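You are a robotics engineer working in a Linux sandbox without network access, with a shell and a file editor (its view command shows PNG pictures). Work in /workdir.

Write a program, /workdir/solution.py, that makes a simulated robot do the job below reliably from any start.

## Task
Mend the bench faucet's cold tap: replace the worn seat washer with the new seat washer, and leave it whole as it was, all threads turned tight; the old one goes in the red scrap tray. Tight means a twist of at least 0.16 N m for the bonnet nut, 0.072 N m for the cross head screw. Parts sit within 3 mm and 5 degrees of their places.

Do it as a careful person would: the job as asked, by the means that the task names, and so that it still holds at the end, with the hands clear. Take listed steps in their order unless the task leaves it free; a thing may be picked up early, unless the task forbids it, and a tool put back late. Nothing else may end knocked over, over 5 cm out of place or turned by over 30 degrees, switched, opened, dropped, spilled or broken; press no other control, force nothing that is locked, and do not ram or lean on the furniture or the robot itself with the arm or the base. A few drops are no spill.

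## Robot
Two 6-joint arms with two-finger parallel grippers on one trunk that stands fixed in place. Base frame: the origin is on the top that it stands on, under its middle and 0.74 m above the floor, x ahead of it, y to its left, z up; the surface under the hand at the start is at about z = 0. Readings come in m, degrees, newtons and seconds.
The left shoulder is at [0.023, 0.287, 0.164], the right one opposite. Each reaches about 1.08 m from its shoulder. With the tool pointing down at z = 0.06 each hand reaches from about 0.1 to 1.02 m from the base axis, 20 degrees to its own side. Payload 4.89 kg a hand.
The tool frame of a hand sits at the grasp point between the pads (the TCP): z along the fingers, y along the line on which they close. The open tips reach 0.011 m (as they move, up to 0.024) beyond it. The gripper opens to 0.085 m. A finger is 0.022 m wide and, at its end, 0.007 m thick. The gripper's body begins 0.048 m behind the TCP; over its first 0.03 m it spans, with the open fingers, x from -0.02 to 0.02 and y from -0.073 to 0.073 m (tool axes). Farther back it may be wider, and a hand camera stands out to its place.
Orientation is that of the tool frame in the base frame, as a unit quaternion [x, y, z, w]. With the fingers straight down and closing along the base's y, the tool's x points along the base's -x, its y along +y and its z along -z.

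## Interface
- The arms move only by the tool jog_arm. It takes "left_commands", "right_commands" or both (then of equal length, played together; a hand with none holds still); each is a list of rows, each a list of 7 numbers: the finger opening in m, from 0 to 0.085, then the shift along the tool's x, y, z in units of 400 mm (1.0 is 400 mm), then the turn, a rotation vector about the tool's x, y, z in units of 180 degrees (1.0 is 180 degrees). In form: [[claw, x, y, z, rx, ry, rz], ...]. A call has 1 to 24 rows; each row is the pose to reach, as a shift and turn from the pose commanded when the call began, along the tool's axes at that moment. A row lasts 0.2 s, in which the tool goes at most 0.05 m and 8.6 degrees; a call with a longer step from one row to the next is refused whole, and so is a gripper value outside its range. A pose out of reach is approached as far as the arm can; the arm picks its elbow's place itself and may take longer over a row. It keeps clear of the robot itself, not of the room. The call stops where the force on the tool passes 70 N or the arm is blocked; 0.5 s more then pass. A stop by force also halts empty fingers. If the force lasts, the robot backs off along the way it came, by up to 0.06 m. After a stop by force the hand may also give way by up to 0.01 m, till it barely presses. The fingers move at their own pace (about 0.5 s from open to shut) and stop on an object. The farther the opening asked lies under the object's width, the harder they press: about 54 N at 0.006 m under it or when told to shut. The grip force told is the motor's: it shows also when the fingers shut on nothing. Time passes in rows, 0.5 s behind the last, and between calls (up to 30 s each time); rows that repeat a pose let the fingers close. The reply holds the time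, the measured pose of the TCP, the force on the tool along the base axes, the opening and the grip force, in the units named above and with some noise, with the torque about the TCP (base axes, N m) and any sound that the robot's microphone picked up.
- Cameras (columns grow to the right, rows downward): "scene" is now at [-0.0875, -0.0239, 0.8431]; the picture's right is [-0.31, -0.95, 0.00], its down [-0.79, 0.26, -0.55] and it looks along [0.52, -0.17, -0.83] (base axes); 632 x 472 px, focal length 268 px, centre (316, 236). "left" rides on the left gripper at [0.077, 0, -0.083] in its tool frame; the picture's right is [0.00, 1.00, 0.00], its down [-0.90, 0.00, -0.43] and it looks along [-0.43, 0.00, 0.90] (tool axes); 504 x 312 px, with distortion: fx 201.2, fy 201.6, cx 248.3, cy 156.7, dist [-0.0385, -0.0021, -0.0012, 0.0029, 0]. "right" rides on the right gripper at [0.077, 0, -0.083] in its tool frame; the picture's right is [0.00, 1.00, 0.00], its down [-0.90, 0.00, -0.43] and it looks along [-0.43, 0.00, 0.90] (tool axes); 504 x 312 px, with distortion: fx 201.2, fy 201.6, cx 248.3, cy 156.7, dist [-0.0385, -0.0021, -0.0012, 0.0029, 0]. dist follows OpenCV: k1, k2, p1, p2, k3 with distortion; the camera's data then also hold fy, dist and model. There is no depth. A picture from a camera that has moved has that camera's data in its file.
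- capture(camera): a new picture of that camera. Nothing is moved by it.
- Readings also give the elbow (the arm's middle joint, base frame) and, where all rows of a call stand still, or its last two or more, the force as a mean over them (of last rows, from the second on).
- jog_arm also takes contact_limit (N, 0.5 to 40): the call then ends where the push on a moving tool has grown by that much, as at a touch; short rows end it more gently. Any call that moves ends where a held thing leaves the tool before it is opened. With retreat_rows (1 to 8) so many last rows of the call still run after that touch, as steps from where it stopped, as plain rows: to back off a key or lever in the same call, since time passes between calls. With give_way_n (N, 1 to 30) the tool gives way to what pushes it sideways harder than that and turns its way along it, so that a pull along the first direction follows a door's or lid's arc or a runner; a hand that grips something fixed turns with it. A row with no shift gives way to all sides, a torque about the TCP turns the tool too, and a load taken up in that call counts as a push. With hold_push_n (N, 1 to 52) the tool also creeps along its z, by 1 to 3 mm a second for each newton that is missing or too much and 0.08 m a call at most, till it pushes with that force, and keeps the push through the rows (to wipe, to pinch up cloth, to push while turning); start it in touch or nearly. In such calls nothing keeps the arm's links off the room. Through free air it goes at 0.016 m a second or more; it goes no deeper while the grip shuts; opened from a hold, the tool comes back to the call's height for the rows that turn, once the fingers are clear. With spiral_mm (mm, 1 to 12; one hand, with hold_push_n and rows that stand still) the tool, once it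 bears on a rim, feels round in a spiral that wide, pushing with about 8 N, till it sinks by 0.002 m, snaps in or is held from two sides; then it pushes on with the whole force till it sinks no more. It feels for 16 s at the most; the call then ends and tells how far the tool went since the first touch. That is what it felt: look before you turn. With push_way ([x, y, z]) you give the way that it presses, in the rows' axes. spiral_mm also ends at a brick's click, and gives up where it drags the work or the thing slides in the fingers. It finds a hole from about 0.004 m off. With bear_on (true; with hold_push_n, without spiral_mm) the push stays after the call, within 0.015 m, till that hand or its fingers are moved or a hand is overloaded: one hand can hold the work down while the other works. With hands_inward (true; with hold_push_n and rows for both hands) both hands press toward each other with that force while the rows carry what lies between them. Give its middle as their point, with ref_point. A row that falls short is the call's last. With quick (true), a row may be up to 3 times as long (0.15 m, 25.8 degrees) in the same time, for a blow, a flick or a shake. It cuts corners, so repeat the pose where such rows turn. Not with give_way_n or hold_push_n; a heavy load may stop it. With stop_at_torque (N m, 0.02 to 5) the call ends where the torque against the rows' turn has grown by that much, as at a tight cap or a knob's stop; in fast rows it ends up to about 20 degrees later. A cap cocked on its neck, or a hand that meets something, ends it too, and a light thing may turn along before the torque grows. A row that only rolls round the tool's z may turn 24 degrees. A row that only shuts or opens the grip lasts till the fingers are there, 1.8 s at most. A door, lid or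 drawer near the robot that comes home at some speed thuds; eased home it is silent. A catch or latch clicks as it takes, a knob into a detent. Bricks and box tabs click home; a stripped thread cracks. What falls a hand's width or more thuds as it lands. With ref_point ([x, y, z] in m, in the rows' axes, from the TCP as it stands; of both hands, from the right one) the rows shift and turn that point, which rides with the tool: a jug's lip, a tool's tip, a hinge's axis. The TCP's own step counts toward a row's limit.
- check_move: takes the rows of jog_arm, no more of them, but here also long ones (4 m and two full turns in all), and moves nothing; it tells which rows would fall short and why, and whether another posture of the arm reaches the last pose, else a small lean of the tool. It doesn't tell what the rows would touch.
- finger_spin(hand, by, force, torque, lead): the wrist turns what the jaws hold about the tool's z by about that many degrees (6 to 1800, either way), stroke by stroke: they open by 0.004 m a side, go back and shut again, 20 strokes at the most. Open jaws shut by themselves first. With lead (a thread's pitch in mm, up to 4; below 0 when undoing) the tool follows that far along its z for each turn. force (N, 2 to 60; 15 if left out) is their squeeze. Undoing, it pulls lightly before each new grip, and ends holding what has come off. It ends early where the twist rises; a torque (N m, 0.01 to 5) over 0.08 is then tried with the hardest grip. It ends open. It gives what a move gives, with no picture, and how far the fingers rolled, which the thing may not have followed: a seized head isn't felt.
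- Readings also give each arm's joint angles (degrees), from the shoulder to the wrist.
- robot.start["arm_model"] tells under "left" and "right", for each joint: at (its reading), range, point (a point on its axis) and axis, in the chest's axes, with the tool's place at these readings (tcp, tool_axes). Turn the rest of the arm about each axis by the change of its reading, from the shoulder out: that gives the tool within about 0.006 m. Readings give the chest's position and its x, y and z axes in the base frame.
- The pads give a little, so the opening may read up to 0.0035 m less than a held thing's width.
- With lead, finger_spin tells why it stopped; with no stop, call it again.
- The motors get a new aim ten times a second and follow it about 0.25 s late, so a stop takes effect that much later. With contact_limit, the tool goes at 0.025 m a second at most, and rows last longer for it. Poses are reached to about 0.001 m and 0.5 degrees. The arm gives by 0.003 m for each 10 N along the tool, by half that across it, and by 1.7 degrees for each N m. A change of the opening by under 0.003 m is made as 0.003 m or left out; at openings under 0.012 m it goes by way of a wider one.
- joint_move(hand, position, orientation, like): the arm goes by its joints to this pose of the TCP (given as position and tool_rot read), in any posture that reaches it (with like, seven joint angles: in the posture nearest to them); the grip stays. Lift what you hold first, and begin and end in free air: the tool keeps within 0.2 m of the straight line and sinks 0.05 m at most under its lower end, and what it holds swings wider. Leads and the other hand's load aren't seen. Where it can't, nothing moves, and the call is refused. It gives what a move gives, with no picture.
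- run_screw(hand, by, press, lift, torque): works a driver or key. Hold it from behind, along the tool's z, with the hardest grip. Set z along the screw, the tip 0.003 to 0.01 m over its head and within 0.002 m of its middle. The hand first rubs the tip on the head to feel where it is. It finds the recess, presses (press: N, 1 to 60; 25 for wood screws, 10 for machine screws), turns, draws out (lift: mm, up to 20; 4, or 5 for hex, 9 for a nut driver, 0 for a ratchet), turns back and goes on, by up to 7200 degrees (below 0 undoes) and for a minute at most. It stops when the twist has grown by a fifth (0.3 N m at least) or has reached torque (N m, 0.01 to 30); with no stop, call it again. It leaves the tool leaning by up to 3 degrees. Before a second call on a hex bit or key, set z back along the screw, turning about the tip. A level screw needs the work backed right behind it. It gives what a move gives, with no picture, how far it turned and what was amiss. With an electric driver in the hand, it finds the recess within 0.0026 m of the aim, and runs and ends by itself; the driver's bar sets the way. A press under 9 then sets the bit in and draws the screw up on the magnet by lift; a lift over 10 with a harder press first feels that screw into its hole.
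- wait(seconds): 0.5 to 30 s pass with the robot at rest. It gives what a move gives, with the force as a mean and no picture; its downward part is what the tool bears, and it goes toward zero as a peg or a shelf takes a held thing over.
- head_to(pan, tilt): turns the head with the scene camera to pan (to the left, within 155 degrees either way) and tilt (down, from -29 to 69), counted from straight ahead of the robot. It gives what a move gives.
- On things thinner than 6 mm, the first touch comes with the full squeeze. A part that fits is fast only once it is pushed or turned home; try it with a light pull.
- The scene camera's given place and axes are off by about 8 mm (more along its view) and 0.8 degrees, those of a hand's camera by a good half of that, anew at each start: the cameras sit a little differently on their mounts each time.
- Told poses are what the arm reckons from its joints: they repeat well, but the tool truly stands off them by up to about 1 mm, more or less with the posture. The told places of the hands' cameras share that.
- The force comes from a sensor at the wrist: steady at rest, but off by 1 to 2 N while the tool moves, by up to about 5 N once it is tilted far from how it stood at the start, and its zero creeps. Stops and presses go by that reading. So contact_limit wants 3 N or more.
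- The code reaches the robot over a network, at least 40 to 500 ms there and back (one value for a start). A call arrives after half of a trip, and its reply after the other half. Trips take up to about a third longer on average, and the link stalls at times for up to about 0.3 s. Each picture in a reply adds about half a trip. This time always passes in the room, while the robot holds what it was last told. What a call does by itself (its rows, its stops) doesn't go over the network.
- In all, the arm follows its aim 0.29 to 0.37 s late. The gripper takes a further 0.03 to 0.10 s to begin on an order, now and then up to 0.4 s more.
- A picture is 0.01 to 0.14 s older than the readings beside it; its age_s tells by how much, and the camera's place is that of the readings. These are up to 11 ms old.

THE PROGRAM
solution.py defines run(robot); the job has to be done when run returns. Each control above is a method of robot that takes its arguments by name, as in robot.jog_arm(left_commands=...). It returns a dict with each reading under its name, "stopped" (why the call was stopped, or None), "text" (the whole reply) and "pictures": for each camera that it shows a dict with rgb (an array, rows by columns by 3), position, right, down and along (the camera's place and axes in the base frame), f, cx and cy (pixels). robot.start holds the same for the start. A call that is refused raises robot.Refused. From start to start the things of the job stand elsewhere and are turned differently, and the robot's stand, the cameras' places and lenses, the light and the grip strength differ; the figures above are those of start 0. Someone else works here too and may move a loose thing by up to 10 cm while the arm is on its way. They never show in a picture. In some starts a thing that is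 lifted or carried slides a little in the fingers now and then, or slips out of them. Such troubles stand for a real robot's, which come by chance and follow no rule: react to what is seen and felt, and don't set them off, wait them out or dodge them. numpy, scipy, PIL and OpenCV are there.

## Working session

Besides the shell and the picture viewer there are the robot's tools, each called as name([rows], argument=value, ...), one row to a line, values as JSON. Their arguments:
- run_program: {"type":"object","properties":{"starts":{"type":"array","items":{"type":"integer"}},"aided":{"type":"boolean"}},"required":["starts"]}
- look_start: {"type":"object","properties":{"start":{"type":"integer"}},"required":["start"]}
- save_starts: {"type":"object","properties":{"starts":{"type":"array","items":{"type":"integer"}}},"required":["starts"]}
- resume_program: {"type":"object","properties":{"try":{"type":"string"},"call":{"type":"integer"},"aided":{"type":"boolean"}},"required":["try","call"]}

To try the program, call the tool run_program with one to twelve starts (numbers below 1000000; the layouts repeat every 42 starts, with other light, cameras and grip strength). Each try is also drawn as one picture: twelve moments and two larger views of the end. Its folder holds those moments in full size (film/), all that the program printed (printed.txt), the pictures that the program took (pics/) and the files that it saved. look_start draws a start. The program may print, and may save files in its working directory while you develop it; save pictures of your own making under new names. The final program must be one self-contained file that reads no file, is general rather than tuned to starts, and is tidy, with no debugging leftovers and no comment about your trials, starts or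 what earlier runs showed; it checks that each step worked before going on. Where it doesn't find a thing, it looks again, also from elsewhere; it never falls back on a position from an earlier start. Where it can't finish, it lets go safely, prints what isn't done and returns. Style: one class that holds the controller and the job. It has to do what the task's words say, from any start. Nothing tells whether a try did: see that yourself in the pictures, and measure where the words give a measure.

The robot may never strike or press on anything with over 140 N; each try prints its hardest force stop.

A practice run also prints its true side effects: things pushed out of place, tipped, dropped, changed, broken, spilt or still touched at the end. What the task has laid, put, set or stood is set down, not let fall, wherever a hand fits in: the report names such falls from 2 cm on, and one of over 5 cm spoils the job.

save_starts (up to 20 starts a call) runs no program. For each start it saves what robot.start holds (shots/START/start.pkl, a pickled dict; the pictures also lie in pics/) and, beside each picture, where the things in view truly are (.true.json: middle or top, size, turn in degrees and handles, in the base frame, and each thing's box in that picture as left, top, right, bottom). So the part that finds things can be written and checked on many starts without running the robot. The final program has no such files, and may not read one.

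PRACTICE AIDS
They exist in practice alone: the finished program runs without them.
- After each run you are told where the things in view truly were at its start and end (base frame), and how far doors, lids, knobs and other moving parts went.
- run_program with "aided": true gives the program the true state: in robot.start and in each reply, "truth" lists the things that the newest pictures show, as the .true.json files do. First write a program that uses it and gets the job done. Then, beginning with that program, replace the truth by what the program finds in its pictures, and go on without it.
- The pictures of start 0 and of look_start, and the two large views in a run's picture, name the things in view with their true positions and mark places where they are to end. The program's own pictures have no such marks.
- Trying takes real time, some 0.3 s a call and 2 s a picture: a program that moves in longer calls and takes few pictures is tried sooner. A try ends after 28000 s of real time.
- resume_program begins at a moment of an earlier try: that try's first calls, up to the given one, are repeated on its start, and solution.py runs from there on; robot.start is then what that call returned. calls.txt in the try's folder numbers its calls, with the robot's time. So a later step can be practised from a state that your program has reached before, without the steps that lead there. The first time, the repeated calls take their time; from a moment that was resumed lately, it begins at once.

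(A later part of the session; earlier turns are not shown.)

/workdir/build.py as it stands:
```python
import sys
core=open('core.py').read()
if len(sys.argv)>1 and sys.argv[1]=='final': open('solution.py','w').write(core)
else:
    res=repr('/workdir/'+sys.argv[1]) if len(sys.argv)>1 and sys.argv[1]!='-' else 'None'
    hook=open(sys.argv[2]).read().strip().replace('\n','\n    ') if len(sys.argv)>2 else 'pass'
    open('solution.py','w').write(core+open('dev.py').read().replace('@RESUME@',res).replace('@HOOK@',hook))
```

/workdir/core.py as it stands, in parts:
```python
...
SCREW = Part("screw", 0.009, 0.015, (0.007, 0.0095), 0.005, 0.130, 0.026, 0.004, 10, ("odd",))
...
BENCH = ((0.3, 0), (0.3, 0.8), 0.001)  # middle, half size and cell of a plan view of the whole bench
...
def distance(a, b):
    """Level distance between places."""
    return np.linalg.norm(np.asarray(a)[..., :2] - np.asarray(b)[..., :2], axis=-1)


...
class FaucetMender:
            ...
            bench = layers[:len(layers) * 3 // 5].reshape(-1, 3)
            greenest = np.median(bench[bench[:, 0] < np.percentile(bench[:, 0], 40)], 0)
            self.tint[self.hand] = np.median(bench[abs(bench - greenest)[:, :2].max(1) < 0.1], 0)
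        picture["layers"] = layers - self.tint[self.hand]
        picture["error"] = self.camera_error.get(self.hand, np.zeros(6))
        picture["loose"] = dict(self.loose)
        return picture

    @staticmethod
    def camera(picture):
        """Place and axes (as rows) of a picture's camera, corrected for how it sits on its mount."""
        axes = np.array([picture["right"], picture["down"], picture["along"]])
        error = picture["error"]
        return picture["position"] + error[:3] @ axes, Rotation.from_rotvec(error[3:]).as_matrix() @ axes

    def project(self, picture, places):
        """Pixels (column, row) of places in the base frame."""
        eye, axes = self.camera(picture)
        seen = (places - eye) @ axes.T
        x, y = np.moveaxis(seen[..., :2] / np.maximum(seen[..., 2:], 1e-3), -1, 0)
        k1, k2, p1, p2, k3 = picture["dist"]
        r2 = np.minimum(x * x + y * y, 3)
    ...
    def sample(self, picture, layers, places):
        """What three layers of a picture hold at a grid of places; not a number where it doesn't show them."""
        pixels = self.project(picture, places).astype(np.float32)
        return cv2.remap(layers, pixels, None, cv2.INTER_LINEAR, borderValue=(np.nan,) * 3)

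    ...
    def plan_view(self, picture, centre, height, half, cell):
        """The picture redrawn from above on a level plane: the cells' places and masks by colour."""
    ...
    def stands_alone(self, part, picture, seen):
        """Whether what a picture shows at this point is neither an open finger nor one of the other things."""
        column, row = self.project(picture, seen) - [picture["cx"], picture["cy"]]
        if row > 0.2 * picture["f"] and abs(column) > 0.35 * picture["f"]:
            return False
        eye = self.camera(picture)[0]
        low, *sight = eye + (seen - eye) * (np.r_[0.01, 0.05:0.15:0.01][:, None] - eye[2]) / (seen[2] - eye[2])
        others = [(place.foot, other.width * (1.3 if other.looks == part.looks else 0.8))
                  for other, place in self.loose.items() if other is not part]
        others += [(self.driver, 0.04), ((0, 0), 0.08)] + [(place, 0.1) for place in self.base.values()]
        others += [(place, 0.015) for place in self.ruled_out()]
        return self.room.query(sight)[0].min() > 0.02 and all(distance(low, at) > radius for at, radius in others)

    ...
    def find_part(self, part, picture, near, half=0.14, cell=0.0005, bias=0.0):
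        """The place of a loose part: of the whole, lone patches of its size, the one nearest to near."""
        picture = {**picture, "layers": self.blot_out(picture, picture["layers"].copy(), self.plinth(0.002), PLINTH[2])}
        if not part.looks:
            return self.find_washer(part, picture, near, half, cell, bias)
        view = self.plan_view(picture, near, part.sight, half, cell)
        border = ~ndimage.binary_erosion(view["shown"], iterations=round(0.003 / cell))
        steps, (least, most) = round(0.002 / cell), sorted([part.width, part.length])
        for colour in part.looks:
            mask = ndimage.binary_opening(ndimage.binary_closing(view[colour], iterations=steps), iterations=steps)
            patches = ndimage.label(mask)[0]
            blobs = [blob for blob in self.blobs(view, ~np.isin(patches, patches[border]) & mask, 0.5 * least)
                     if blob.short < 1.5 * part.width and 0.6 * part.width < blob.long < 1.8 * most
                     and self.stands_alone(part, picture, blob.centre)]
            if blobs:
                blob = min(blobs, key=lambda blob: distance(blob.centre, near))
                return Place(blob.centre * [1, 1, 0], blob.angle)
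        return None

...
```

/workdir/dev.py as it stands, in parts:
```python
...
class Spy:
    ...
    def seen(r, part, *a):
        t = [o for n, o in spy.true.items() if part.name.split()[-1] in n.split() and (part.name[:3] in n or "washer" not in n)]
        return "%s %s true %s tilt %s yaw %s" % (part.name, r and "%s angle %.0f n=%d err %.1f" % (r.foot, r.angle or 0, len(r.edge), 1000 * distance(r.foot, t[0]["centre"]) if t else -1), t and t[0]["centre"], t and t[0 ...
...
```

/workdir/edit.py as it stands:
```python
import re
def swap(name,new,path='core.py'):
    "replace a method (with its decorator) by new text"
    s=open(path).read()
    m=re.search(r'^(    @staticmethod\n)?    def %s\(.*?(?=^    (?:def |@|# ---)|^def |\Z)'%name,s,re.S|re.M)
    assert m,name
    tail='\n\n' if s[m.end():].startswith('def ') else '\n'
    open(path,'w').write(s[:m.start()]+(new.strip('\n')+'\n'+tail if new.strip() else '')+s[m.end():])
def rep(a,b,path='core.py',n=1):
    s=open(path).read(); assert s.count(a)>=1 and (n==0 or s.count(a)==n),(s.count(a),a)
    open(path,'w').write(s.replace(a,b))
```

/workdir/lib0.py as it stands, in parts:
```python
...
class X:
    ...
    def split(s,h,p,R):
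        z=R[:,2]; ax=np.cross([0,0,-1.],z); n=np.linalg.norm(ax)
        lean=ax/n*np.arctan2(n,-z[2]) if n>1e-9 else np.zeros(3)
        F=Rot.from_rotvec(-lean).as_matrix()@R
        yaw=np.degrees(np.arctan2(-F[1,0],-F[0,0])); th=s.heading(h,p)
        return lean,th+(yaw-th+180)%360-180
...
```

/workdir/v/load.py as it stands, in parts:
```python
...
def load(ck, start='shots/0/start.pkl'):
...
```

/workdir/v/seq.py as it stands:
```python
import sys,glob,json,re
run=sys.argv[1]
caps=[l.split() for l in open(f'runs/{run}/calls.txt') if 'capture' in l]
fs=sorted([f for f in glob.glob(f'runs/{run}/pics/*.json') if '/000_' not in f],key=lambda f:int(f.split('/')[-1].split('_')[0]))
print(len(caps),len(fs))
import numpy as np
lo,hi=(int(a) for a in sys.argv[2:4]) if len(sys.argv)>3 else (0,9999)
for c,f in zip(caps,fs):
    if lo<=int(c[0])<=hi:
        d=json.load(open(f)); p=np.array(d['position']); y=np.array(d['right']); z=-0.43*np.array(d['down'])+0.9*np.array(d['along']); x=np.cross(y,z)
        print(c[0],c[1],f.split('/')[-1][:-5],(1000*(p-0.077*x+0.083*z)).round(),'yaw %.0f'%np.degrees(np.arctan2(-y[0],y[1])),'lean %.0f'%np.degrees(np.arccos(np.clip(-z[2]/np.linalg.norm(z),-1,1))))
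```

```bash
cd /workdir && cut -c1-210 runs/078_start120/x_log.txt | tail -150
```

```text
588  974.2 l   339.7   120.3  272.3   31.1  -0.1 F   0.8  -0.1  -0.9 Tz  0.02 g 85.3  0N move<travel<look_round<find_change<search_part<search_fallen  
589  977.4 l   339.9   120.5  330.0  117.9   0.0 F   1.2  -0.1  -0.7 Tz  0.02 g 85.3  0N move<travel<look_round<find_change<search_part<search_fallen  
590 capture snap<look_round<find_change<search_part<search_fallen<replac
591  979.4 l   339.8   121.0  329.8   28.4  -0.1 F   0.5   0.1  -0.8 Tz  0.02 g 85.3  0N roll<turn_to<travel<look_round<find_change<search_part<searc  
592  980.5 l   339.8   121.0  329.8   28.4  -0.1 F   0.5  -0.2  -0.9 Tz  0.02 g 85.3  0N move<travel<look_round<find_change<search_part<search_fallen  
593 capture snap<look_round<find_change<search_part<search_fallen<replac
594  982.5 l   339.7   120.9  329.7  -61.8  -0.1 F   0.7   0.2  -0.5 Tz  0.01 g 85.3  0N roll<turn_to<travel<look_round<find_change<search_part<searc  
595  983.7 l   339.7   120.9  329.7  -61.8  -0.1 F   0.6   0.3  -1.1 Tz  0.00 g 85.3  0N move<travel<look_round<find_change<search_part<search_fallen  
596 capture snap<look_round<find_change<search_part<search_fallen<replac
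597  985.7 l   339.7   120.9  329.6 -152.0  -0.1 F   0.6   0.3  -0.5 Tz  0.01 g 85.3  0N roll<turn_to<travel<look_round<find_change<search_part<searc  
598  986.8 l   339.7   120.9  329.6 -151.9  -0.1 F   0.6   0.2  -0.3 Tz  0.02 g 85.3  0N move<travel<look_round<find_change<search_part<search_fallen  
599 capture snap<look_round<find_change<search_part<search_fallen<replac
600  988.4 l   340.3   121.8  230.3 -151.9  -0.1 F   0.2   0.2  -0.1 Tz  0.04 g 85.3  0N move<travel<look_round<find_change<search_part<search_fallen  
601 capture snap<look_round<find_change<search_part<search_fallen<replac
602  990.5 l   340.3   121.3  230.2  -62.0  -0.1 F   0.7   0.4  -0.6 Tz  0.02 g 85.3  0N roll<turn_to<travel<look_round<find_change<search_part<searc  
603  991.7 l   340.3   121.3  230.2  -62.0  -0.1 F   0.5   0.2  -0.3 Tz  0.03 g 85.3  0N move<travel<look_round<find_change<search_part<search_fallen  
604 capture snap<look_round<find_change<search_part<search_fallen<replac
605  993.7 l   340.2   121.1  230.2   28.2   0.1 F   0.7   0.2  -0.6 Tz  0.03 g 85.3  0N roll<turn_to<travel<look_round<find_change<search_part<searc  
606  994.8 l   340.2   121.1  230.2   28.2   0.1 F   0.3  -0.2  -0.5 Tz  0.03 g 85.3  0N move<travel<look_round<find_change<search_part<search_fallen  
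607 capture snap<look_round<find_change<search_part<search_fallen<replac
608  996.9 l   339.6   121.2  229.9  118.2   0.1 F   0.7   0.1  -0.2 Tz  0.01 g 85.3  0N roll<turn_to<travel<look_round<find_change<search_part<searc  
609  998.0 l   339.6   121.2  229.9  118.2   0.1 F   0.6  -0.1  -0.4 Tz  0.02 g 85.3  0N move<travel<look_round<find_change<search_part<search_fallen  
610 capture snap<look_round<find_change<search_part<search_fallen<replac
613 1002.9 l   299.5    49.1  399.8   -0.1  11.9 F   0.6   0.4  -1.4 Tz  0.01 g 85.3  0N move<travel<look_out<search<search_part<search_fallen<replac  
614 capture snap<look_out<search<search_part<search_fallen<replace_screw
   ~find_part screw None true [0.433, 0.229, 0.004] tilt 77 yaw 162.0
617 1005.5 l   339.6   249.3  399.8   -0.1  11.9 F   0.9  -0.2  -1.1 Tz  0.00 g 85.3  0N move<travel<look_out<search<search_part<search_fallen<replac  
618 capture snap<look_out<search<search_part<search_fallen<replace_screw
   ~find_part screw None true [0.433, 0.229, 0.004] tilt 77 yaw 162.0
621 1007.2 l   400.0   199.8  400.2   -0.1  11.9 F   0.8   0.7  -0.8 Tz  0.03 g 85.3  0N move<travel<look_out<search<search_part<search_fallen<replac  
622 capture snap<look_out<search<search_part<search_fallen<replace_screw
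   ~find_part screw None true [0.433, 0.229, 0.004] tilt 77 yaw 162.0
625 1010.3 l   359.5  -150.5  399.0   -0.1  11.9 F   1.0   0.4  -0.8 Tz  0.03 g 85.3  0N move<travel<look_out<search<search_part<search_fallen<replac  
626 capture snap<look_out<search<search_part<search_fallen<replace_screw
   ~find_part screw None true [0.433, 0.229, 0.004] tilt 77 yaw 162.0
629 1013.9 l   279.3   249.8  400.5   -0.1  11.9 F   1.0   0.0  -0.6 Tz  0.00 g 85.3  0N move<travel<look_out<search<search_part<search_fallen<replac  
630 capture snap<look_out<search<search_part<search_fallen<replace_screw
   ~find_part screw None true [0.433, 0.229, 0.004] tilt 77 yaw 162.0
633 1016.8 l   460.3    -0.4  399.6   -0.1  11.9 F   0.7   0.5  -1.0 Tz  0.03 g 85.3  0N move<travel<look_out<search<search_part<search_fallen<replac  
634 capture snap<look_out<search<search_part<search_fallen<replace_screw
   ~find_part screw None true [0.433, 0.229, 0.004] tilt 77 yaw 162.0
637 1019.2 l   300.0    99.5  400.3    0.1  30.0 F   1.5   0.3  -1.0 Tz  0.03 g 85.3  0N move<travel<look_out<search<search_part<search_fallen<replac  
638 capture snap<look_out<search<search_part<search_fallen<replace_screw
   ~find_part screw None true [0.433, 0.229, 0.004] tilt 77 yaw 162.0
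641 1020.9 l   325.2   100.0  443.0   -0.0  30.0 F   1.2   0.2  -1.6 Tz  0.00 g 85.3  0N move<travel<look_out<search<search_part<search_fallen<replac  
642 1022.0 l   325.2   100.0  442.9   -0.0  30.0 F   1.0   0.4  -1.5 Tz  0.02 g 85.3  0N move<travel<look_out<search<search_part<search_fallen<replac  
643 1024.3 l   379.4   370.2  400.4    0.3  -2.7 F   0.8  -0.3  -0.5 Tz  0.00 g 85.3  0N move<travel<look_out<search<search_part<search_fallen<replac  
644 capture snap<look_out<search<search_part<search_fallen<replace_screw
   ~find_part screw None true [0.433, 0.229, 0.004] tilt 77 yaw 162.0
647 1027.2 l   379.7   100.3  400.5   -0.1  -2.7 F  -0.1   0.6  -0.9 Tz  0.01 g 85.3  0N move<travel<look_out<search<search_part<search_fallen<replac  
648 capture snap<look_out<search<search_part<search_fallen<replace_screw
   ~find_part screw [0.5352 0.1125 0.    ] angle 135 n=0 err 155.0 true [0.433, 0.229, 0.004] tilt 77 yaw 162.0
651 1030.0 l   510.0   117.1  210.4  -10.1 -25.0 F   0.1   0.4   0.5 Tz  0.04 g 85.3  0N move<travel<look_from<grip_loose<take_screw<replace_screw<re  
652 1031.5 l   510.4   117.0  103.3  -10.1 -25.0 F  -0.2   0.3   0.5 Tz  0.04 g 85.3  0N move<travel<look_from<grip_loose<take_screw<replace_screw<re  
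653 capture snap<look_closely<grip_loose<take_screw<replace_screw<refit_
   ~find_part screw None true [0.433, 0.229, 0.004] tilt 77 yaw 162.0
655 1033.7 l   489.0   120.8  148.2  -10.1 -25.0 F   0.6   0.2   0.6 Tz  0.04 g 85.3  0N move<travel<look_round<find_change<search_part<grip_loose<ta  
656 1035.0 l   489.0   120.7  209.8  -10.1 -25.0 F  -0.2   0.1   0.0 Tz  0.04 g 85.3  0N move<travel<look_round<find_change<search_part<grip_loose<ta  
657 1039.3 l   340.0   120.8  329.8  118.4   0.2 F   0.9   0.3  -0.7 Tz  0.02 g 85.3  0N move<travel<look_round<find_change<search_part<grip_loose<ta  
658 capture snap<look_round<find_change<search_part<grip_loose<take_scre
659 1041.4 l   340.1   120.6  329.7   28.1   0.1 F   0.8   0.1  -0.9 Tz  0.01 g 85.3  0N roll<turn_to<travel<look_round<find_change<search_part<grip_  
660 1042.5 l   340.1   120.6  329.7   28.1   0.1 F   0.9   0.1  -1.0 Tz  0.00 g 85.3  0N move<travel<look_round<find_change<search_part<grip_loose<ta  
661 capture snap<look_round<find_change<search_part<grip_loose<take_scre
662 1044.5 l   340.1   120.5  329.6  -61.7  -0.3 F   0.5   0.1  -0.8 Tz  0.00 g 85.3  0N roll<turn_to<travel<look_round<find_change<search_part<grip_  
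663 1045.6 l   340.1   120.6  329.6  -61.6  -0.2 F   0.7   0.1  -0.8 Tz  0.00 g 85.3  0N move<travel<look_round<find_change<search_part<grip_loose<ta  
664 capture snap<look_round<find_change<search_part<grip_loose<take_scre
665 1047.7 l   340.0   121.1  329.4 -151.9  -0.2 F   0.3   0.3  -0.4 Tz  0.02 g 85.3  0N roll<turn_to<travel<look_round<find_change<search_part<grip_  
666 1048.8 l   340.0   121.1  330.1 -151.9  -0.2 F   0.1   0.1  -0.5 Tz  0.02 g 85.3  0N move<travel<look_round<find_change<search_part<grip_loose<ta  
667 capture snap<look_round<find_change<search_part<grip_loose<take_scre
668 1050.4 l   339.5   121.7  229.4 -151.9   0.2 F   0.4   0.5  -0.1 Tz  0.04 g 85.3  0N move<travel<look_round<find_change<search_part<grip_loose<ta  
669 capture snap<look_round<find_change<search_part<grip_loose<take_scre
670 1052.4 l   339.5   121.7  229.4  -61.8   0.2 F   0.7   0.0   0.4 Tz  0.01 g 85.3  0N roll<turn_to<travel<look_round<find_change<search_part<grip_  
671 1053.5 l   339.7   120.8  230.3  -61.8   0.2 F   0.0  -0.2  -0.3 Tz  0.02 g 85.3  0N move<travel<look_round<find_change<search_part<grip_loose<ta  
672 capture snap<look_round<find_change<search_part<grip_loose<take_scre
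673 1055.6 l   339.8   120.7  230.2   28.1   0.1 F   0.7   0.2  -0.7 Tz  0.05 g 85.3  0N roll<turn_to<travel<look_round<find_change<search_part<grip_  
674 1056.8 l   339.8   120.7  230.3   28.0   0.1 F   0.9   0.3  -0.8 Tz  0.03 g 85.3  0N move<travel<look_round<find_change<search_part<grip_loose<ta  
675 capture snap<look_round<find_change<search_part<grip_loose<take_scre
676 1058.8 l   339.8   120.8  230.0  118.3   0.1 F   0.6   0.0  -0.4 Tz  0.01 g 85.3  0N roll<turn_to<travel<look_round<find_change<search_part<grip_  
677 1059.9 l   339.8   120.8  230.0  118.2   0.1 F   0.3   0.3  -0.5 Tz  0.01 g 85.3  0N move<travel<look_round<find_change<search_part<grip_loose<ta  
678 capture snap<look_round<find_change<search_part<grip_loose<take_scre
681 1064.8 l   379.3  -169.8  400.0   -0.2  -3.4 F   0.4   0.2  -0.8 Tz  0.02 g 85.3  0N move<travel<look_out<search<search_part<grip_loose<take_scre  
682 capture snap<look_out<search<search_part<grip_loose<take_screw<repla
   ~find_part screw None true [0.433, 0.229, 0.004] tilt 77 yaw 162.0
685 1067.4 l   299.9    50.5  399.7   -0.1  12.2 F   1.1   0.0  -1.3 Tz  0.03 g 85.3  0N move<travel<look_out<search<search_part<grip_loose<take_scre  
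686 capture snap<look_out<search<search_part<grip_loose<take_screw<repla
   ~find_part screw None true [0.433, 0.229, 0.004] tilt 77 yaw 162.0
689 1069.9 l   339.8   250.0  399.8   -0.1  12.2 F   1.0  -0.1  -0.8 Tz  0.00 g 85.3  0N move<travel<look_out<search<search_part<grip_loose<take_scre  
690 capture snap<look_out<search<search_part<grip_loose<take_screw<repla
   ~find_part screw None true [0.433, 0.229, 0.004] tilt 77 yaw 162.0
693 1071.7 l   400.0   200.4  399.9   -0.1  12.2 F   0.4   0.3  -0.8 Tz  0.03 g 85.3  0N move<travel<look_out<search<search_part<grip_loose<take_scre  
694 capture snap<look_out<search<search_part<grip_loose<take_screw<repla
   ~find_part screw None true [0.433, 0.229, 0.004] tilt 77 yaw 162.0
697 1074.8 l   359.9  -150.0  399.8   -0.1  12.2 F   1.1   0.4  -1.0 Tz  0.03 g 85.3  0N move<travel<look_out<search<search_part<grip_loose<take_scre  
698 capture snap<look_out<search<search_part<grip_loose<take_screw<repla
   ~find_part screw None true [0.433, 0.229, 0.004] tilt 77 yaw 162.0
701 1078.3 l   279.0   250.1  399.3    0.0  11.7 F   1.1   0.1  -1.1 Tz  0.02 g 85.3  0N move<travel<look_out<search<search_part<grip_loose<take_scre  
702 capture snap<look_out<search<search_part<grip_loose<take_screw<repla
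   ~find_part screw None true [0.433, 0.229, 0.004] tilt 77 yaw 162.0
705 1081.4 l   460.2     0.2  400.0   -0.1  11.7 F   0.8   0.3  -0.4 Tz  0.02 g 85.3  0N move<travel<look_out<search<search_part<grip_loose<take_scre  
706 capture snap<look_out<search<search_part<grip_loose<take_screw<repla
   ~find_part screw None true [0.433, 0.229, 0.004] tilt 77 yaw 162.0
709 1083.8 l   299.5    99.9  400.7    0.1  29.9 F   1.8   0.5  -1.6 Tz  0.05 g 85.3  0N move<travel<look_out<search<search_part<grip_loose<take_scre  
710 capture snap<look_out<search<search_part<grip_loose<take_screw<repla
   ~find_part screw None true [0.433, 0.229, 0.004] tilt 77 yaw 162.0
713 1085.5 l   325.2    99.7  443.4    0.1  29.9 F   1.2   0.3  -1.7 Tz  0.02 g 85.3  0N move<travel<look_out<search<search_part<grip_loose<take_scre  
714 1086.6 l   325.1    99.6  443.3    0.1  29.9 F   0.9   0.3  -1.6 Tz  0.01 g 85.3  0N move<travel<look_out<search<search_part<grip_loose<take_scre  
715 1088.9 l   379.7   370.2  400.6    0.1  -2.9 F   0.8  -0.3  -1.0 Tz  0.02 g 85.3  0N move<travel<look_out<search<search_part<grip_loose<take_scre  
716 capture snap<look_out<search<search_part<grip_loose<take_screw<repla
   ~find_part screw [0.5374 0.1174 0.    ] angle 74 n=0 err 152.8 true [0.433, 0.229, 0.004] tilt 77 yaw 162.0
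719 1092.3 l   509.4   123.2  209.2   -9.9 -24.8 F   0.1   0.5   0.5 Tz  0.03 g 85.3  0N move<travel<look_from<grip_loose<take_screw<replace_screw<re  
720 1093.8 l   508.9   122.0  102.6   -9.9 -24.8 F  -0.1   0.1   0.4 Tz  0.05 g 85.3  0N move<travel<look_from<grip_loose<take_screw<replace_screw<re  
721 capture snap<look_closely<grip_loose<take_screw<replace_screw<refit_
   ~find_part screw None true [0.433, 0.229, 0.004] tilt 77 yaw 162.0
723 1096.2 l   508.9   122.1  102.8   -9.9 -24.8 F   0.2  -0.1   0.4 Tz  0.06 g 30.4  0N set_fingers<open_for<shut_at<grip_loose<take_screw<replace_s  
724 1098.5 l   511.7   122.0   78.7   -9.9 -24.8 F   0.0  -0.1   0.2 Tz  0.08 g 30.4  0N feel<shut_at<grip_loose<take_screw<replace_screw<refit_handl  
725 1099.7 l   511.7   122.0   78.8   -9.9 -24.8 F   0.0  -0.1   0.2 Tz  0.08 g 30.4  0N move<settle<shut_at<grip_loose<take_screw<replace_screw<refi  
726 1102.3 l   524.5   119.6   49.9   -9.9 -24.8 F   0.2   0.2   0.0 Tz  0.04 g 30.4  0N feel<shut_at<grip_loose<take_screw<replace_screw<refit_handl  STOP
   ~moved 726 faucet leaflet [0.623, 0.128, 0.133] -> [0.631, 0.127, 0.133] yaw -90.0 -90.0 tilt 0
727 1103.8 l   524.4   119.7   50.1  -10.2 -25.0 F   0.3   0.2   0.1 Tz  0.04 g 30.4  0N set_fingers<open_for<shut_at<grip_loose<take_screw<replace_s  
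728 1105.6 l   501.2   124.5  100.0  -10.2 -25.4 F   0.2  -0.1  -0.1 Tz  0.05 g 30.4  0N move<shut_at<grip_loose<take_screw<replace_screw<refit_handl  
729 1106.7 l   501.3   124.4  103.2  -10.2 -25.4 F   0.2   0.1   0.0 Tz  0.04 g 30.4  0N move<rise<shut_at<grip_loose<take_screw<replace_screw<refit_  
731 1108.7 l   479.9   128.2  147.7  -10.2 -25.3 F   0.4   0.2  -0.2 Tz  0.02 g 84.8  0N move<travel<look_round<find_change<search_part<grip_loose<ta  
732 1110.0 l   479.8   128.0  209.6  -10.2 -25.3 F  -0.2   0.1  -0.1 Tz  0.03 g 84.8  0N move<travel<look_round<find_change<search_part<grip_loose<ta  
733 1114.4 l   339.1   122.2  329.9  117.7   0.1 F   1.2   0.1  -1.1 Tz  0.01 g 84.8  0N move<travel<look_round<find_change<search_part<grip_loose<ta  
734 capture snap<look_round<find_change<search_part<grip_loose<take_scre
735 1116.4 l   339.9   122.0  329.2   27.9   0.0 F   0.7  -0.2  -1.3 Tz  0.02 g 84.8  0N roll<turn_to<travel<look_round<find_change<search_part<grip_  
736 1117.5 l   339.9   122.0  329.3   28.0   0.0 F   0.6  -0.1  -0.9 Tz  0.02 g 84.8  0N move<travel<look_round<find_change<search_part<grip_loose<ta  
737 capture snap<look_round<find_change<search_part<grip_loose<take_scre
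738 1119.5 l   339.9   121.9  329.2  -61.8   0.0 F   0.8   0.0  -0.6 Tz  0.02 g 84.8  0N roll<turn_to<travel<look_round<find_change<search_part<grip_  
739 1120.7 l   339.8   122.0  329.2  -61.7   0.0 F   0.5   0.1  -0.7 Tz  0.02 g 84.8  0N move<travel<look_round<find_change<search_part<grip_loose<ta  
740 capture snap<look_round<find_change<search_part<grip_loose<take_scre
741 1122.7 l   339.9   121.5  329.4 -151.9  -0.2 F   0.9   0.4  -1.2 Tz  0.02 g 84.8  0N roll<turn_to<travel<look_round<find_change<search_part<grip_  
742 1123.8 l   339.9   121.4  330.3 -151.8  -0.2 F   0.7   0.2  -1.1 Tz  0.02 g 84.8  0N move<travel<look_round<find_change<search_part<grip_loose<ta  
743 capture snap<look_round<find_change<search_part<grip_loose<take_scre
744 1125.5 l   339.5   121.0  230.2 -152.3   0.2 F   0.9   0.1   0.0 Tz  0.04 g 84.8  0N move<travel<look_round<find_change<search_part<grip_loose<ta  
745 capture snap<look_round<find_change<search_part<grip_loose<take_scre
746 1127.5 l   340.5   121.2  230.1  -61.8   0.1 F   0.5   0.0  -0.3 Tz  0.02 g 84.8  0N roll<turn_to<travel<look_round<find_change<search_part<grip_  
747 1128.7 l   340.5   121.1  230.1  -62.0   0.1 F   0.6   0.2  -0.4 Tz  0.03 g 84.8  0N move<travel<look_round<find_change<search_part<grip_loose<ta  
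748 capture snap<look_round<find_change<search_part<grip_loose<take_scre
749 1130.7 l   340.4   121.0  229.9   28.0  -0.0 F   0.8  -0.2  -0.7 Tz  0.01 g 84.8  0N roll<turn_to<travel<look_round<find_change<search_part<grip_  
750 1131.8 l   340.4   121.0  229.9   27.9  -0.0 F   0.6   0.1  -0.9 Tz  0.02 g 84.8  0N move<travel<look_round<find_change<search_part<grip_loose<ta  
751 capture snap<look_round<find_change<search_part<grip_loose<take_scre
752 1133.8 l   340.4   121.1  229.7  118.0  -0.0 F   0.8  -0.3  -0.7 Tz  0.03 g 84.8  0N roll<turn_to<travel<look_round<find_change<search_part<grip_  
753 1134.9 l   340.4   121.0  229.7  118.0  -0.0 F   0.8   0.0  -0.5 Tz  0.02 g 84.8  0N move<travel<look_round<find_change<search_part<grip_loose<ta  
754 capture snap<look_round<find_change<search_part<grip_loose<take_scre
757 1140.0 l   379.8   100.7  399.4    0.2  -3.1 F   0.9   0.3  -1.1 Tz  0.02 g 84.8  0N move<travel<look_out<search<search_part<grip_loose<take_scre  
758 capture snap<look_out<search<search_part<grip_loose<take_screw<repla
   ~find_part screw [ 0.541  -0.6045  0.    ] angle 135 n=0 err 840.4 true [0.433, 0.229, 0.004] tilt 77 yaw 162.0
759 1142.0 l   379.7   100.6  399.5    0.2  -3.2 F   0.6   0.4  -0.7 Tz -0.01 g 84.8  0N set_fingers<let_go_safely  
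760 1143.2 l   379.7   100.6  399.5    0.2  -3.2 F   0.5   0.2  -0.6 Tz  0.00 g 84.8  0N feel<let_go_safely  
```

View /workdir/runs/078_start120/film.png

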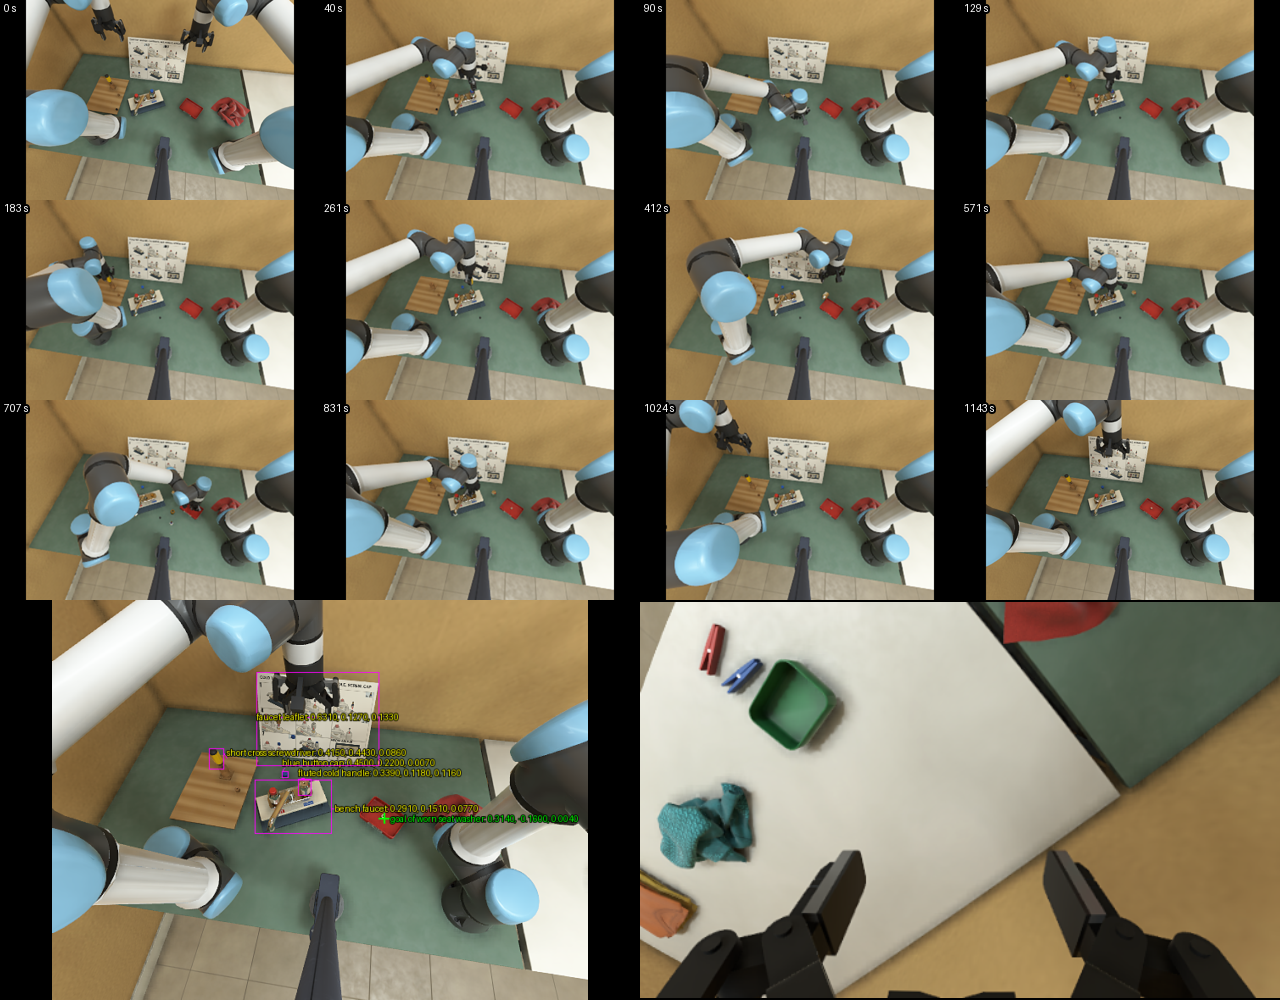

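```bash
cd /workdir && python v/seq.py 078_start120 0 9999 | tail -42 | awk '$6>380||$5>380' | head -30; cat > v/tfalse.py <<'EOF'
import sys,glob,os,re; sys.path.insert(0,'.')
from v.load import *
job=load('v/ck120.pkl')
tiles=[]
for f in sorted(glob.glob('runs/078_start120/pics/*_left.png'),key=lambda f:int(os.path.basename(f).split('_')[0])):
    if json.load(open(f[:-4]+'.json'))['position'][2]<0.42: continue
    p=pic(job,f[:-4]); r=job.find_part(SCREW,p,*BENCH)
    if r:
        v=job.plan_view(p,r.foot,0.004,0.06,0.0005); print(f,r.foot,[round(float((v['mat']|v['wood'])[distance(v['places'],r.foot)<k].mean()),2) for k in (0.02,0.03,0.04)])
        im=np.nan_to_num(job.sample(p,p['rgb'].astype(np.float32),v['places'])).astype(np.uint8)
        tiles.append(np.vstack([im[::-1,::-1],np.dstack([255*v['odd'].astype(np.uint8)]*3)[::-1,::-1]]))
Image.fromarray(np.hstack(tiles)).save('v/o.png')
EOF
python v/tfalse.py
```

```text
27 38.1 671_left [304.  48. 387.] yaw -0 lean 12
30 41.2 675_left [344. 249. 387.] yaw -0 lean 12
35 47.1 679_left [404. 199. 388.] yaw -0 lean 12
115 172.3 687_left [283. 249. 388.] yaw -0 lean 12
118 175.5 691_left [464.  -1. 387.] yaw -0 lean 12
124 186.2 695_left [300.  99. 388.] yaw -0 lean 30
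127 191.2 702_left [387. 370. 389.] yaw 0 lean 3
128 191.3 706_left [387.  99. 389.] yaw -0 lean 3
133 199.9 711_left [521. 114.  95.] yaw -10 lean 25
188 314.2 740_left [ 386. -171.  388.] yaw -0 lean 3
194 328.5 744_left [304.  50. 387.] yaw -0 lean 12
203 343.3 748_left [344. 249. 387.] yaw -0 lean 12
204 343.4 752_left [404. 200. 387.] yaw -0 lean 12
231 389.8 761_left [283. 249. 387.] yaw -0 lean 12
234 393.0 765_left [464.  -1. 388.] yaw -0 lean 12
237 396.2 769_left [300.  99. 388.] yaw 0 lean 30
239 397.9 775_left [387. 370. 389.] yaw 0 lean 3
242 401.1 780_left [519. 120.  94.] yaw -10 lean 25
431 717.4 818_left [387. 100. 388.] yaw 0 lean 3
runs/078_start120/pics/706_left.png [0.535 0.113 0.   ] [0.33, 0.41, 0.44]
runs/078_start120/pics/775_left.png [0.537 0.117 0.   ] [0.26, 0.36, 0.4]
runs/078_start120/pics/818_left.png [ 0.541 -0.604  0.   ] [0.0, 0.0, 0.0]
```

View /workdir/v/o.png

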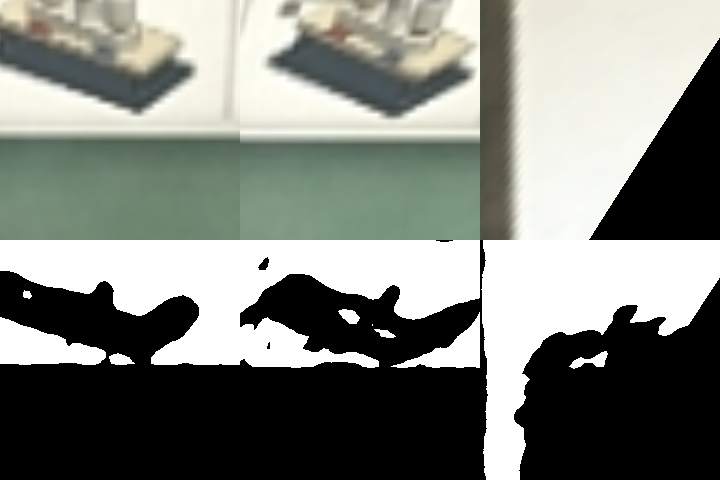

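```bash
cd /workdir && cat > v/e79.py <<'EOF'
import sys; sys.path.insert(0,'.')
from edit import *
swap('amid','''
    @staticmethod
    def amid(view, colour, blob, radius, share=0.2):
        """Whether this share of what lies round a patch has the colour; that tells it from look-alikes elsewhere."""
        return view[colour][distance(view["places"], blob.centre) < radius].mean() > share
''')
rep('''                     and self.stands_alone(part, picture, blob.centre)]
''','''                     and self.stands_alone(part, picture, blob.centre)
                     and (part is not SCREW or self.amid(view, "mat", blob, 0.02, 0.6))]
''')
rep('''        """Whether what a picture shows at this point is neither an open finger nor one of the other things."""
        column, row = self.project(picture, seen) - [picture["cx"], picture["cy"]]
        if row > 0.2 * picture["f"] and abs(column) > 0.35 * picture["f"]:
''','''        """Whether what a picture shows at this point is on the bench, and neither an open finger nor another thing."""
        column, row = self.project(picture, seen) - [picture["cx"], picture["cy"]]
        if row > 0.2 * picture["f"] and abs(column) > 0.35 * picture["f"] or seen[1] < self.mat[:, 1].min() - 0.04:
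''')
EOF
python v/e79.py; awk 'length>120' core.py; python - <<'EOF'
import sys,glob,re; sys.path.insert(0,'.')
from v.load import *
# right-hand end of the mapped mat, and true screws still found in logged close looks
ends=[]
for f in glob.glob('runs/07[2-7]_start*/x_ck*.pkl'):
    if int(re.findall(r'ck(\d+)',f)[0])<20:
        d=pickle.load(open(f,'rb'))
        if d.get('mat') is not None: ends.append((f[5:17],round(float(d['mat'][:,1].min()),2),round(float(d['tray'][0][1]),2)))
print(ends)
EOF
python build.py v/ck120.pkl
```

```text
[('072_start11/', -0.82, -0.45), ('072_start9/x', -0.78, -0.43), ('072_start13/', -0.82, -0.44), ('075_start105', -0.47, -0.09), ('077_start120', -0.52, -0.16), ('072_start41/', -0.82, -0.48), ('074_start105', -0.47, -0.09), ('072_start26/', -0.78, -0.35), ('072_start27/', -0.77, -0.38), ('072_start20/', -0.82, -0.43), ('072_start18/', -0.81, -0.45), ('072_start12/', -0.62, -0.24), ('072_start8/x', -0.72, -0.33), ('072_start3/x', -0.82, -0.44), ('072_start30/', -0.82, -0.42)]
```

resume_program(try="076_start120", call=578, aided=true)

```text
start 120: the program ran to its end; ended at 1462 s after 336 calls; force stops 0; side effects: none; picture: runs/079_start120/film.png
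truly, at the start (base frame, m): bench faucet middle [0.291, 0.151, 0.077], turned -63.0 degrees; new seat washer middle [0.236, 0.359, 0.015], turned 26.0 degrees; fluted cold handle middle [0.34, 0.119, 0.116], turned -63.0 degrees; blue button cap middle [0.34, 0.119, 0.144], turned -63.0 degrees; scrap top [0.317, -0.157, 0.004], turned -121.0 degrees; short cross screwdriver middle [0.415, 0.443, 0.086], turned -92.0 degrees; faucet leaflet middle [0.623, 0.128, 0.133], turned -90.0 degrees; red scrap tray middle [0.317, -0.157, 0.011], turned -121.0 degrees; faucet parts board middle [0.354, 0.464, 0.03], turned -92.0 degrees
truly, at the end (base frame, m): bench faucet middle [0.291, 0.151, 0.077], turned -63.0 degrees; fluted cold handle middle [0.34, 0.118, 0.116], turned 178.0 degrees; blue button cap middle [0.34, 0.118, 0.144], turned -62.0 degrees; bonnet nut middle [0.339, 0.118, 0.099], turned 38.0 degrees; scrap top [0.314, -0.16, 0.004], turned -122.0 degrees; short cross screwdriver middle [0.415, 0.44, 0.086], turned -92.0 degrees; faucet leaflet middle [0.623, 0.128, 0.133], turned -90.0 degrees; faucet parts board middle [0.355, 0.463, 0.03], turned -92.0 degrees
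The cold tap has its new washer and is whole again.
```

```bash
cd /workdir && cp core.py old/core_079.py; grep -v "look_round\|look_out\|screw None" runs/079_start120/x_log.txt | grep "~\|==\|!!\|close_on\|wring" | cut -c1-190 | head -70
```

```text
   ~moved 579 blue button cap [0.449, 0.21, 0.007] -> [0.45, 0.22, 0.007] yaw -63.0 -63.0 tilt 0
   ~moved 579 red scrap tray [0.317, -0.157, 0.011] -> [0.314, -0.16, 0.011] yaw -121.0 -122.0 tilt 0
   ~press_on screw -5.8
   ~find_part blue cap [0.4518 0.2177 0.    ] angle 135 n=0 err 2.9 true [0.45, 0.22, 0.007] tilt 0 yaw -63.0
663 1046.8 l   450.0   220.5   29.5  -63.6   0.0 F   0.6  -0.2  -0.3 Tz  0.03 g 22.0 34N set_fingers<close_on<pick_up<search_fallen<replace_screw<ref  
   ~held 664 blue button cap [-0.  -0.8 22.1] tilt 0 
   ~find_change screw [0.4366 0.2296 0.    ] angle 0 n=0 err 3.5 true [0.436, 0.233, 0.004] tilt 77 yaw 144.0
   ~find_part screw [0.4374 0.2305 0.    ] angle 135 n=0 err 2.9 true [0.436, 0.233, 0.004] tilt 77 yaw 144.0
709 1106.9 l   437.8   230.5   26.3  119.7  -0.3 F   0.2  -0.2  -0.4 Tz  0.04 g  9.6 30N set_fingers<close_on<shut_at<grip_loose<take_screw<replace_s  
   ~held 710 cross head screw [-2.4 -0.5 22.6] tilt 74 
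   ~held 716 cross head screw [-2.9  0.6 20.3] tilt 77 (SLID)
   ~find_screw screw [0.4412 0.2154 0.    ] angle -41 n=0 err 5.2 true [0.444, 0.211, 0.004] tilt 77 yaw 55.0
   ~find_screw screw [0.4432 0.2116 0.    ] angle -24 n=0 err 1.0 true [0.444, 0.211, 0.004] tilt 77 yaw 55.0
   ~find_screw screw [0.4434 0.212  0.    ] angle -30 n=0 err 1.2 true [0.444, 0.211, 0.004] tilt 77 yaw 55.0
738 1148.4 l   437.3   215.2   26.5  -24.6  -0.1 F   0.8   0.1  -0.4 Tz  0.04 g  9.2 32N set_fingers<close_on<shut_at<take_screw<replace_screw<refit_  
   ~held 739 cross head screw [-7.7 -0.1 22.5] tilt 77 
   ~held 743 cross head screw [-8.  -1.2 22.7] tilt 3 (SLID)
   ~press_on screw -0.3
== call 758 t 1177 done: fit the handle and its screw 
770 1195.0 l   417.5   444.2  124.5   27.9  -0.1 F   0.9   0.2   0.0 Tz  0.02 g 26.0 44N set_fingers<close_on<find_flats<take_driver<tighten_screw  
   ~held 771 short cross screwdriver [ 1.9 -0.3 38.5] tilt 2 
   ~watch_driver False tip [  4.2   0.  107. ]
   ~watch_driver False tip [  4.2   0.  107. ]
   ~watch_driver False tip [  4.2   0.  107. ]
   ~screw_stroke True tip [  5.   -0.3 107.7] level 141.9
   ~watch_driver False tip [  5.   -0.3 107.7]
   ~screw_stroke True tip [  5.4  -0.4 107.7] level 141.2
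   ~watch_driver False tip [  5.4  -0.4 107.7]
   ~screw_stroke True tip [  5.6  -0.1 107.7] level 140.6
   ~watch_driver False tip [  5.6  -0.1 107.7]
   ~screw_stroke True tip [  5.8  -0.2 107.7] level 140.1
   ~watch_driver False tip [  5.8  -0.2 107.7]
   ~screw_stroke True tip [  5.7   0.1 107.7] level 139.3
   ~watch_driver False tip [  5.7   0.1 107.7]
   ~screw_stroke True tip [  5.8   0.3 107.7] level 138.6
   ~held 830 short cross screwdriver [ 2.4 -0.5 41.4] tilt 3 (SLID)
   ~watch_driver True tip [  6.2   0.3 110.2]
   ~watch_driver False tip [  6.2   0.3 110.2]
   ~screw_stroke True tip [  5.9   0.1 110.1] level 138.3
   ~watch_driver False tip [  5.9   0.1 110.1]
   ~screw_stroke True tip [  6.2  -0.  110.1] level 137.6
   ~watch_driver False tip [  6.2  -0.  110.1]
   ~screw_stroke True tip [  5.1   0.  110.1] level 137.4
859 1381.3 l   346.1   120.7  247.4   24.0   0.7 F   0.2   0.5   7.7 Tz  0.09 g 26.0 43N roll<wring<drive_screw<tighten_screw  
860 1382.8 l   346.2   119.8  247.4   11.9   0.6 F   0.4   0.2   7.4 Tz  0.15 g 26.0 44N roll<wring<drive_screw<tighten_screw  
861 1384.3 l   346.5   118.6  247.4    0.1   0.6 F   0.4   0.2   7.3 Tz  0.19 g 26.0 43N roll<wring<drive_screw<tighten_screw  
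862 1385.8 l   346.3   117.5  247.4  -11.9   0.5 F   0.1   0.4   7.1 Tz  0.20 g 26.0 44N roll<wring<drive_screw<tighten_screw  
   ~watch_driver False tip [  5.1   0.  110.1]
   ~held 871 short cross screwdriver [ 3.1 -0.3 41.5] tilt 0 (SLID)
== call 875 t 1404 done: tighten the screw tip [  5.1   0.  110.1]
   ~find_part blue cap [0.2223 0.0473 0.    ] angle 135 n=0 err 2.8 true [0.22, 0.049, 0.007] tilt 0 yaw -63.0
885 1420.0 l   220.8    49.5   29.2  -63.6  -0.1 F   0.9   0.1   0.3 Tz  0.04 g 22.0 34N set_fingers<close_on<pick_up<refit  
   ~held 886 blue button cap [ 0.5 -0.2 21.9] tilt 0 
   ~press_on blue cap 0.3
== call 911 t 1458 done: fit the cap 
== call 914 t 1462 done: clear the hand 
```

```bash
cd /workdir && python build.py final && cmp core.py solution.py
```

```text
(no output)
```

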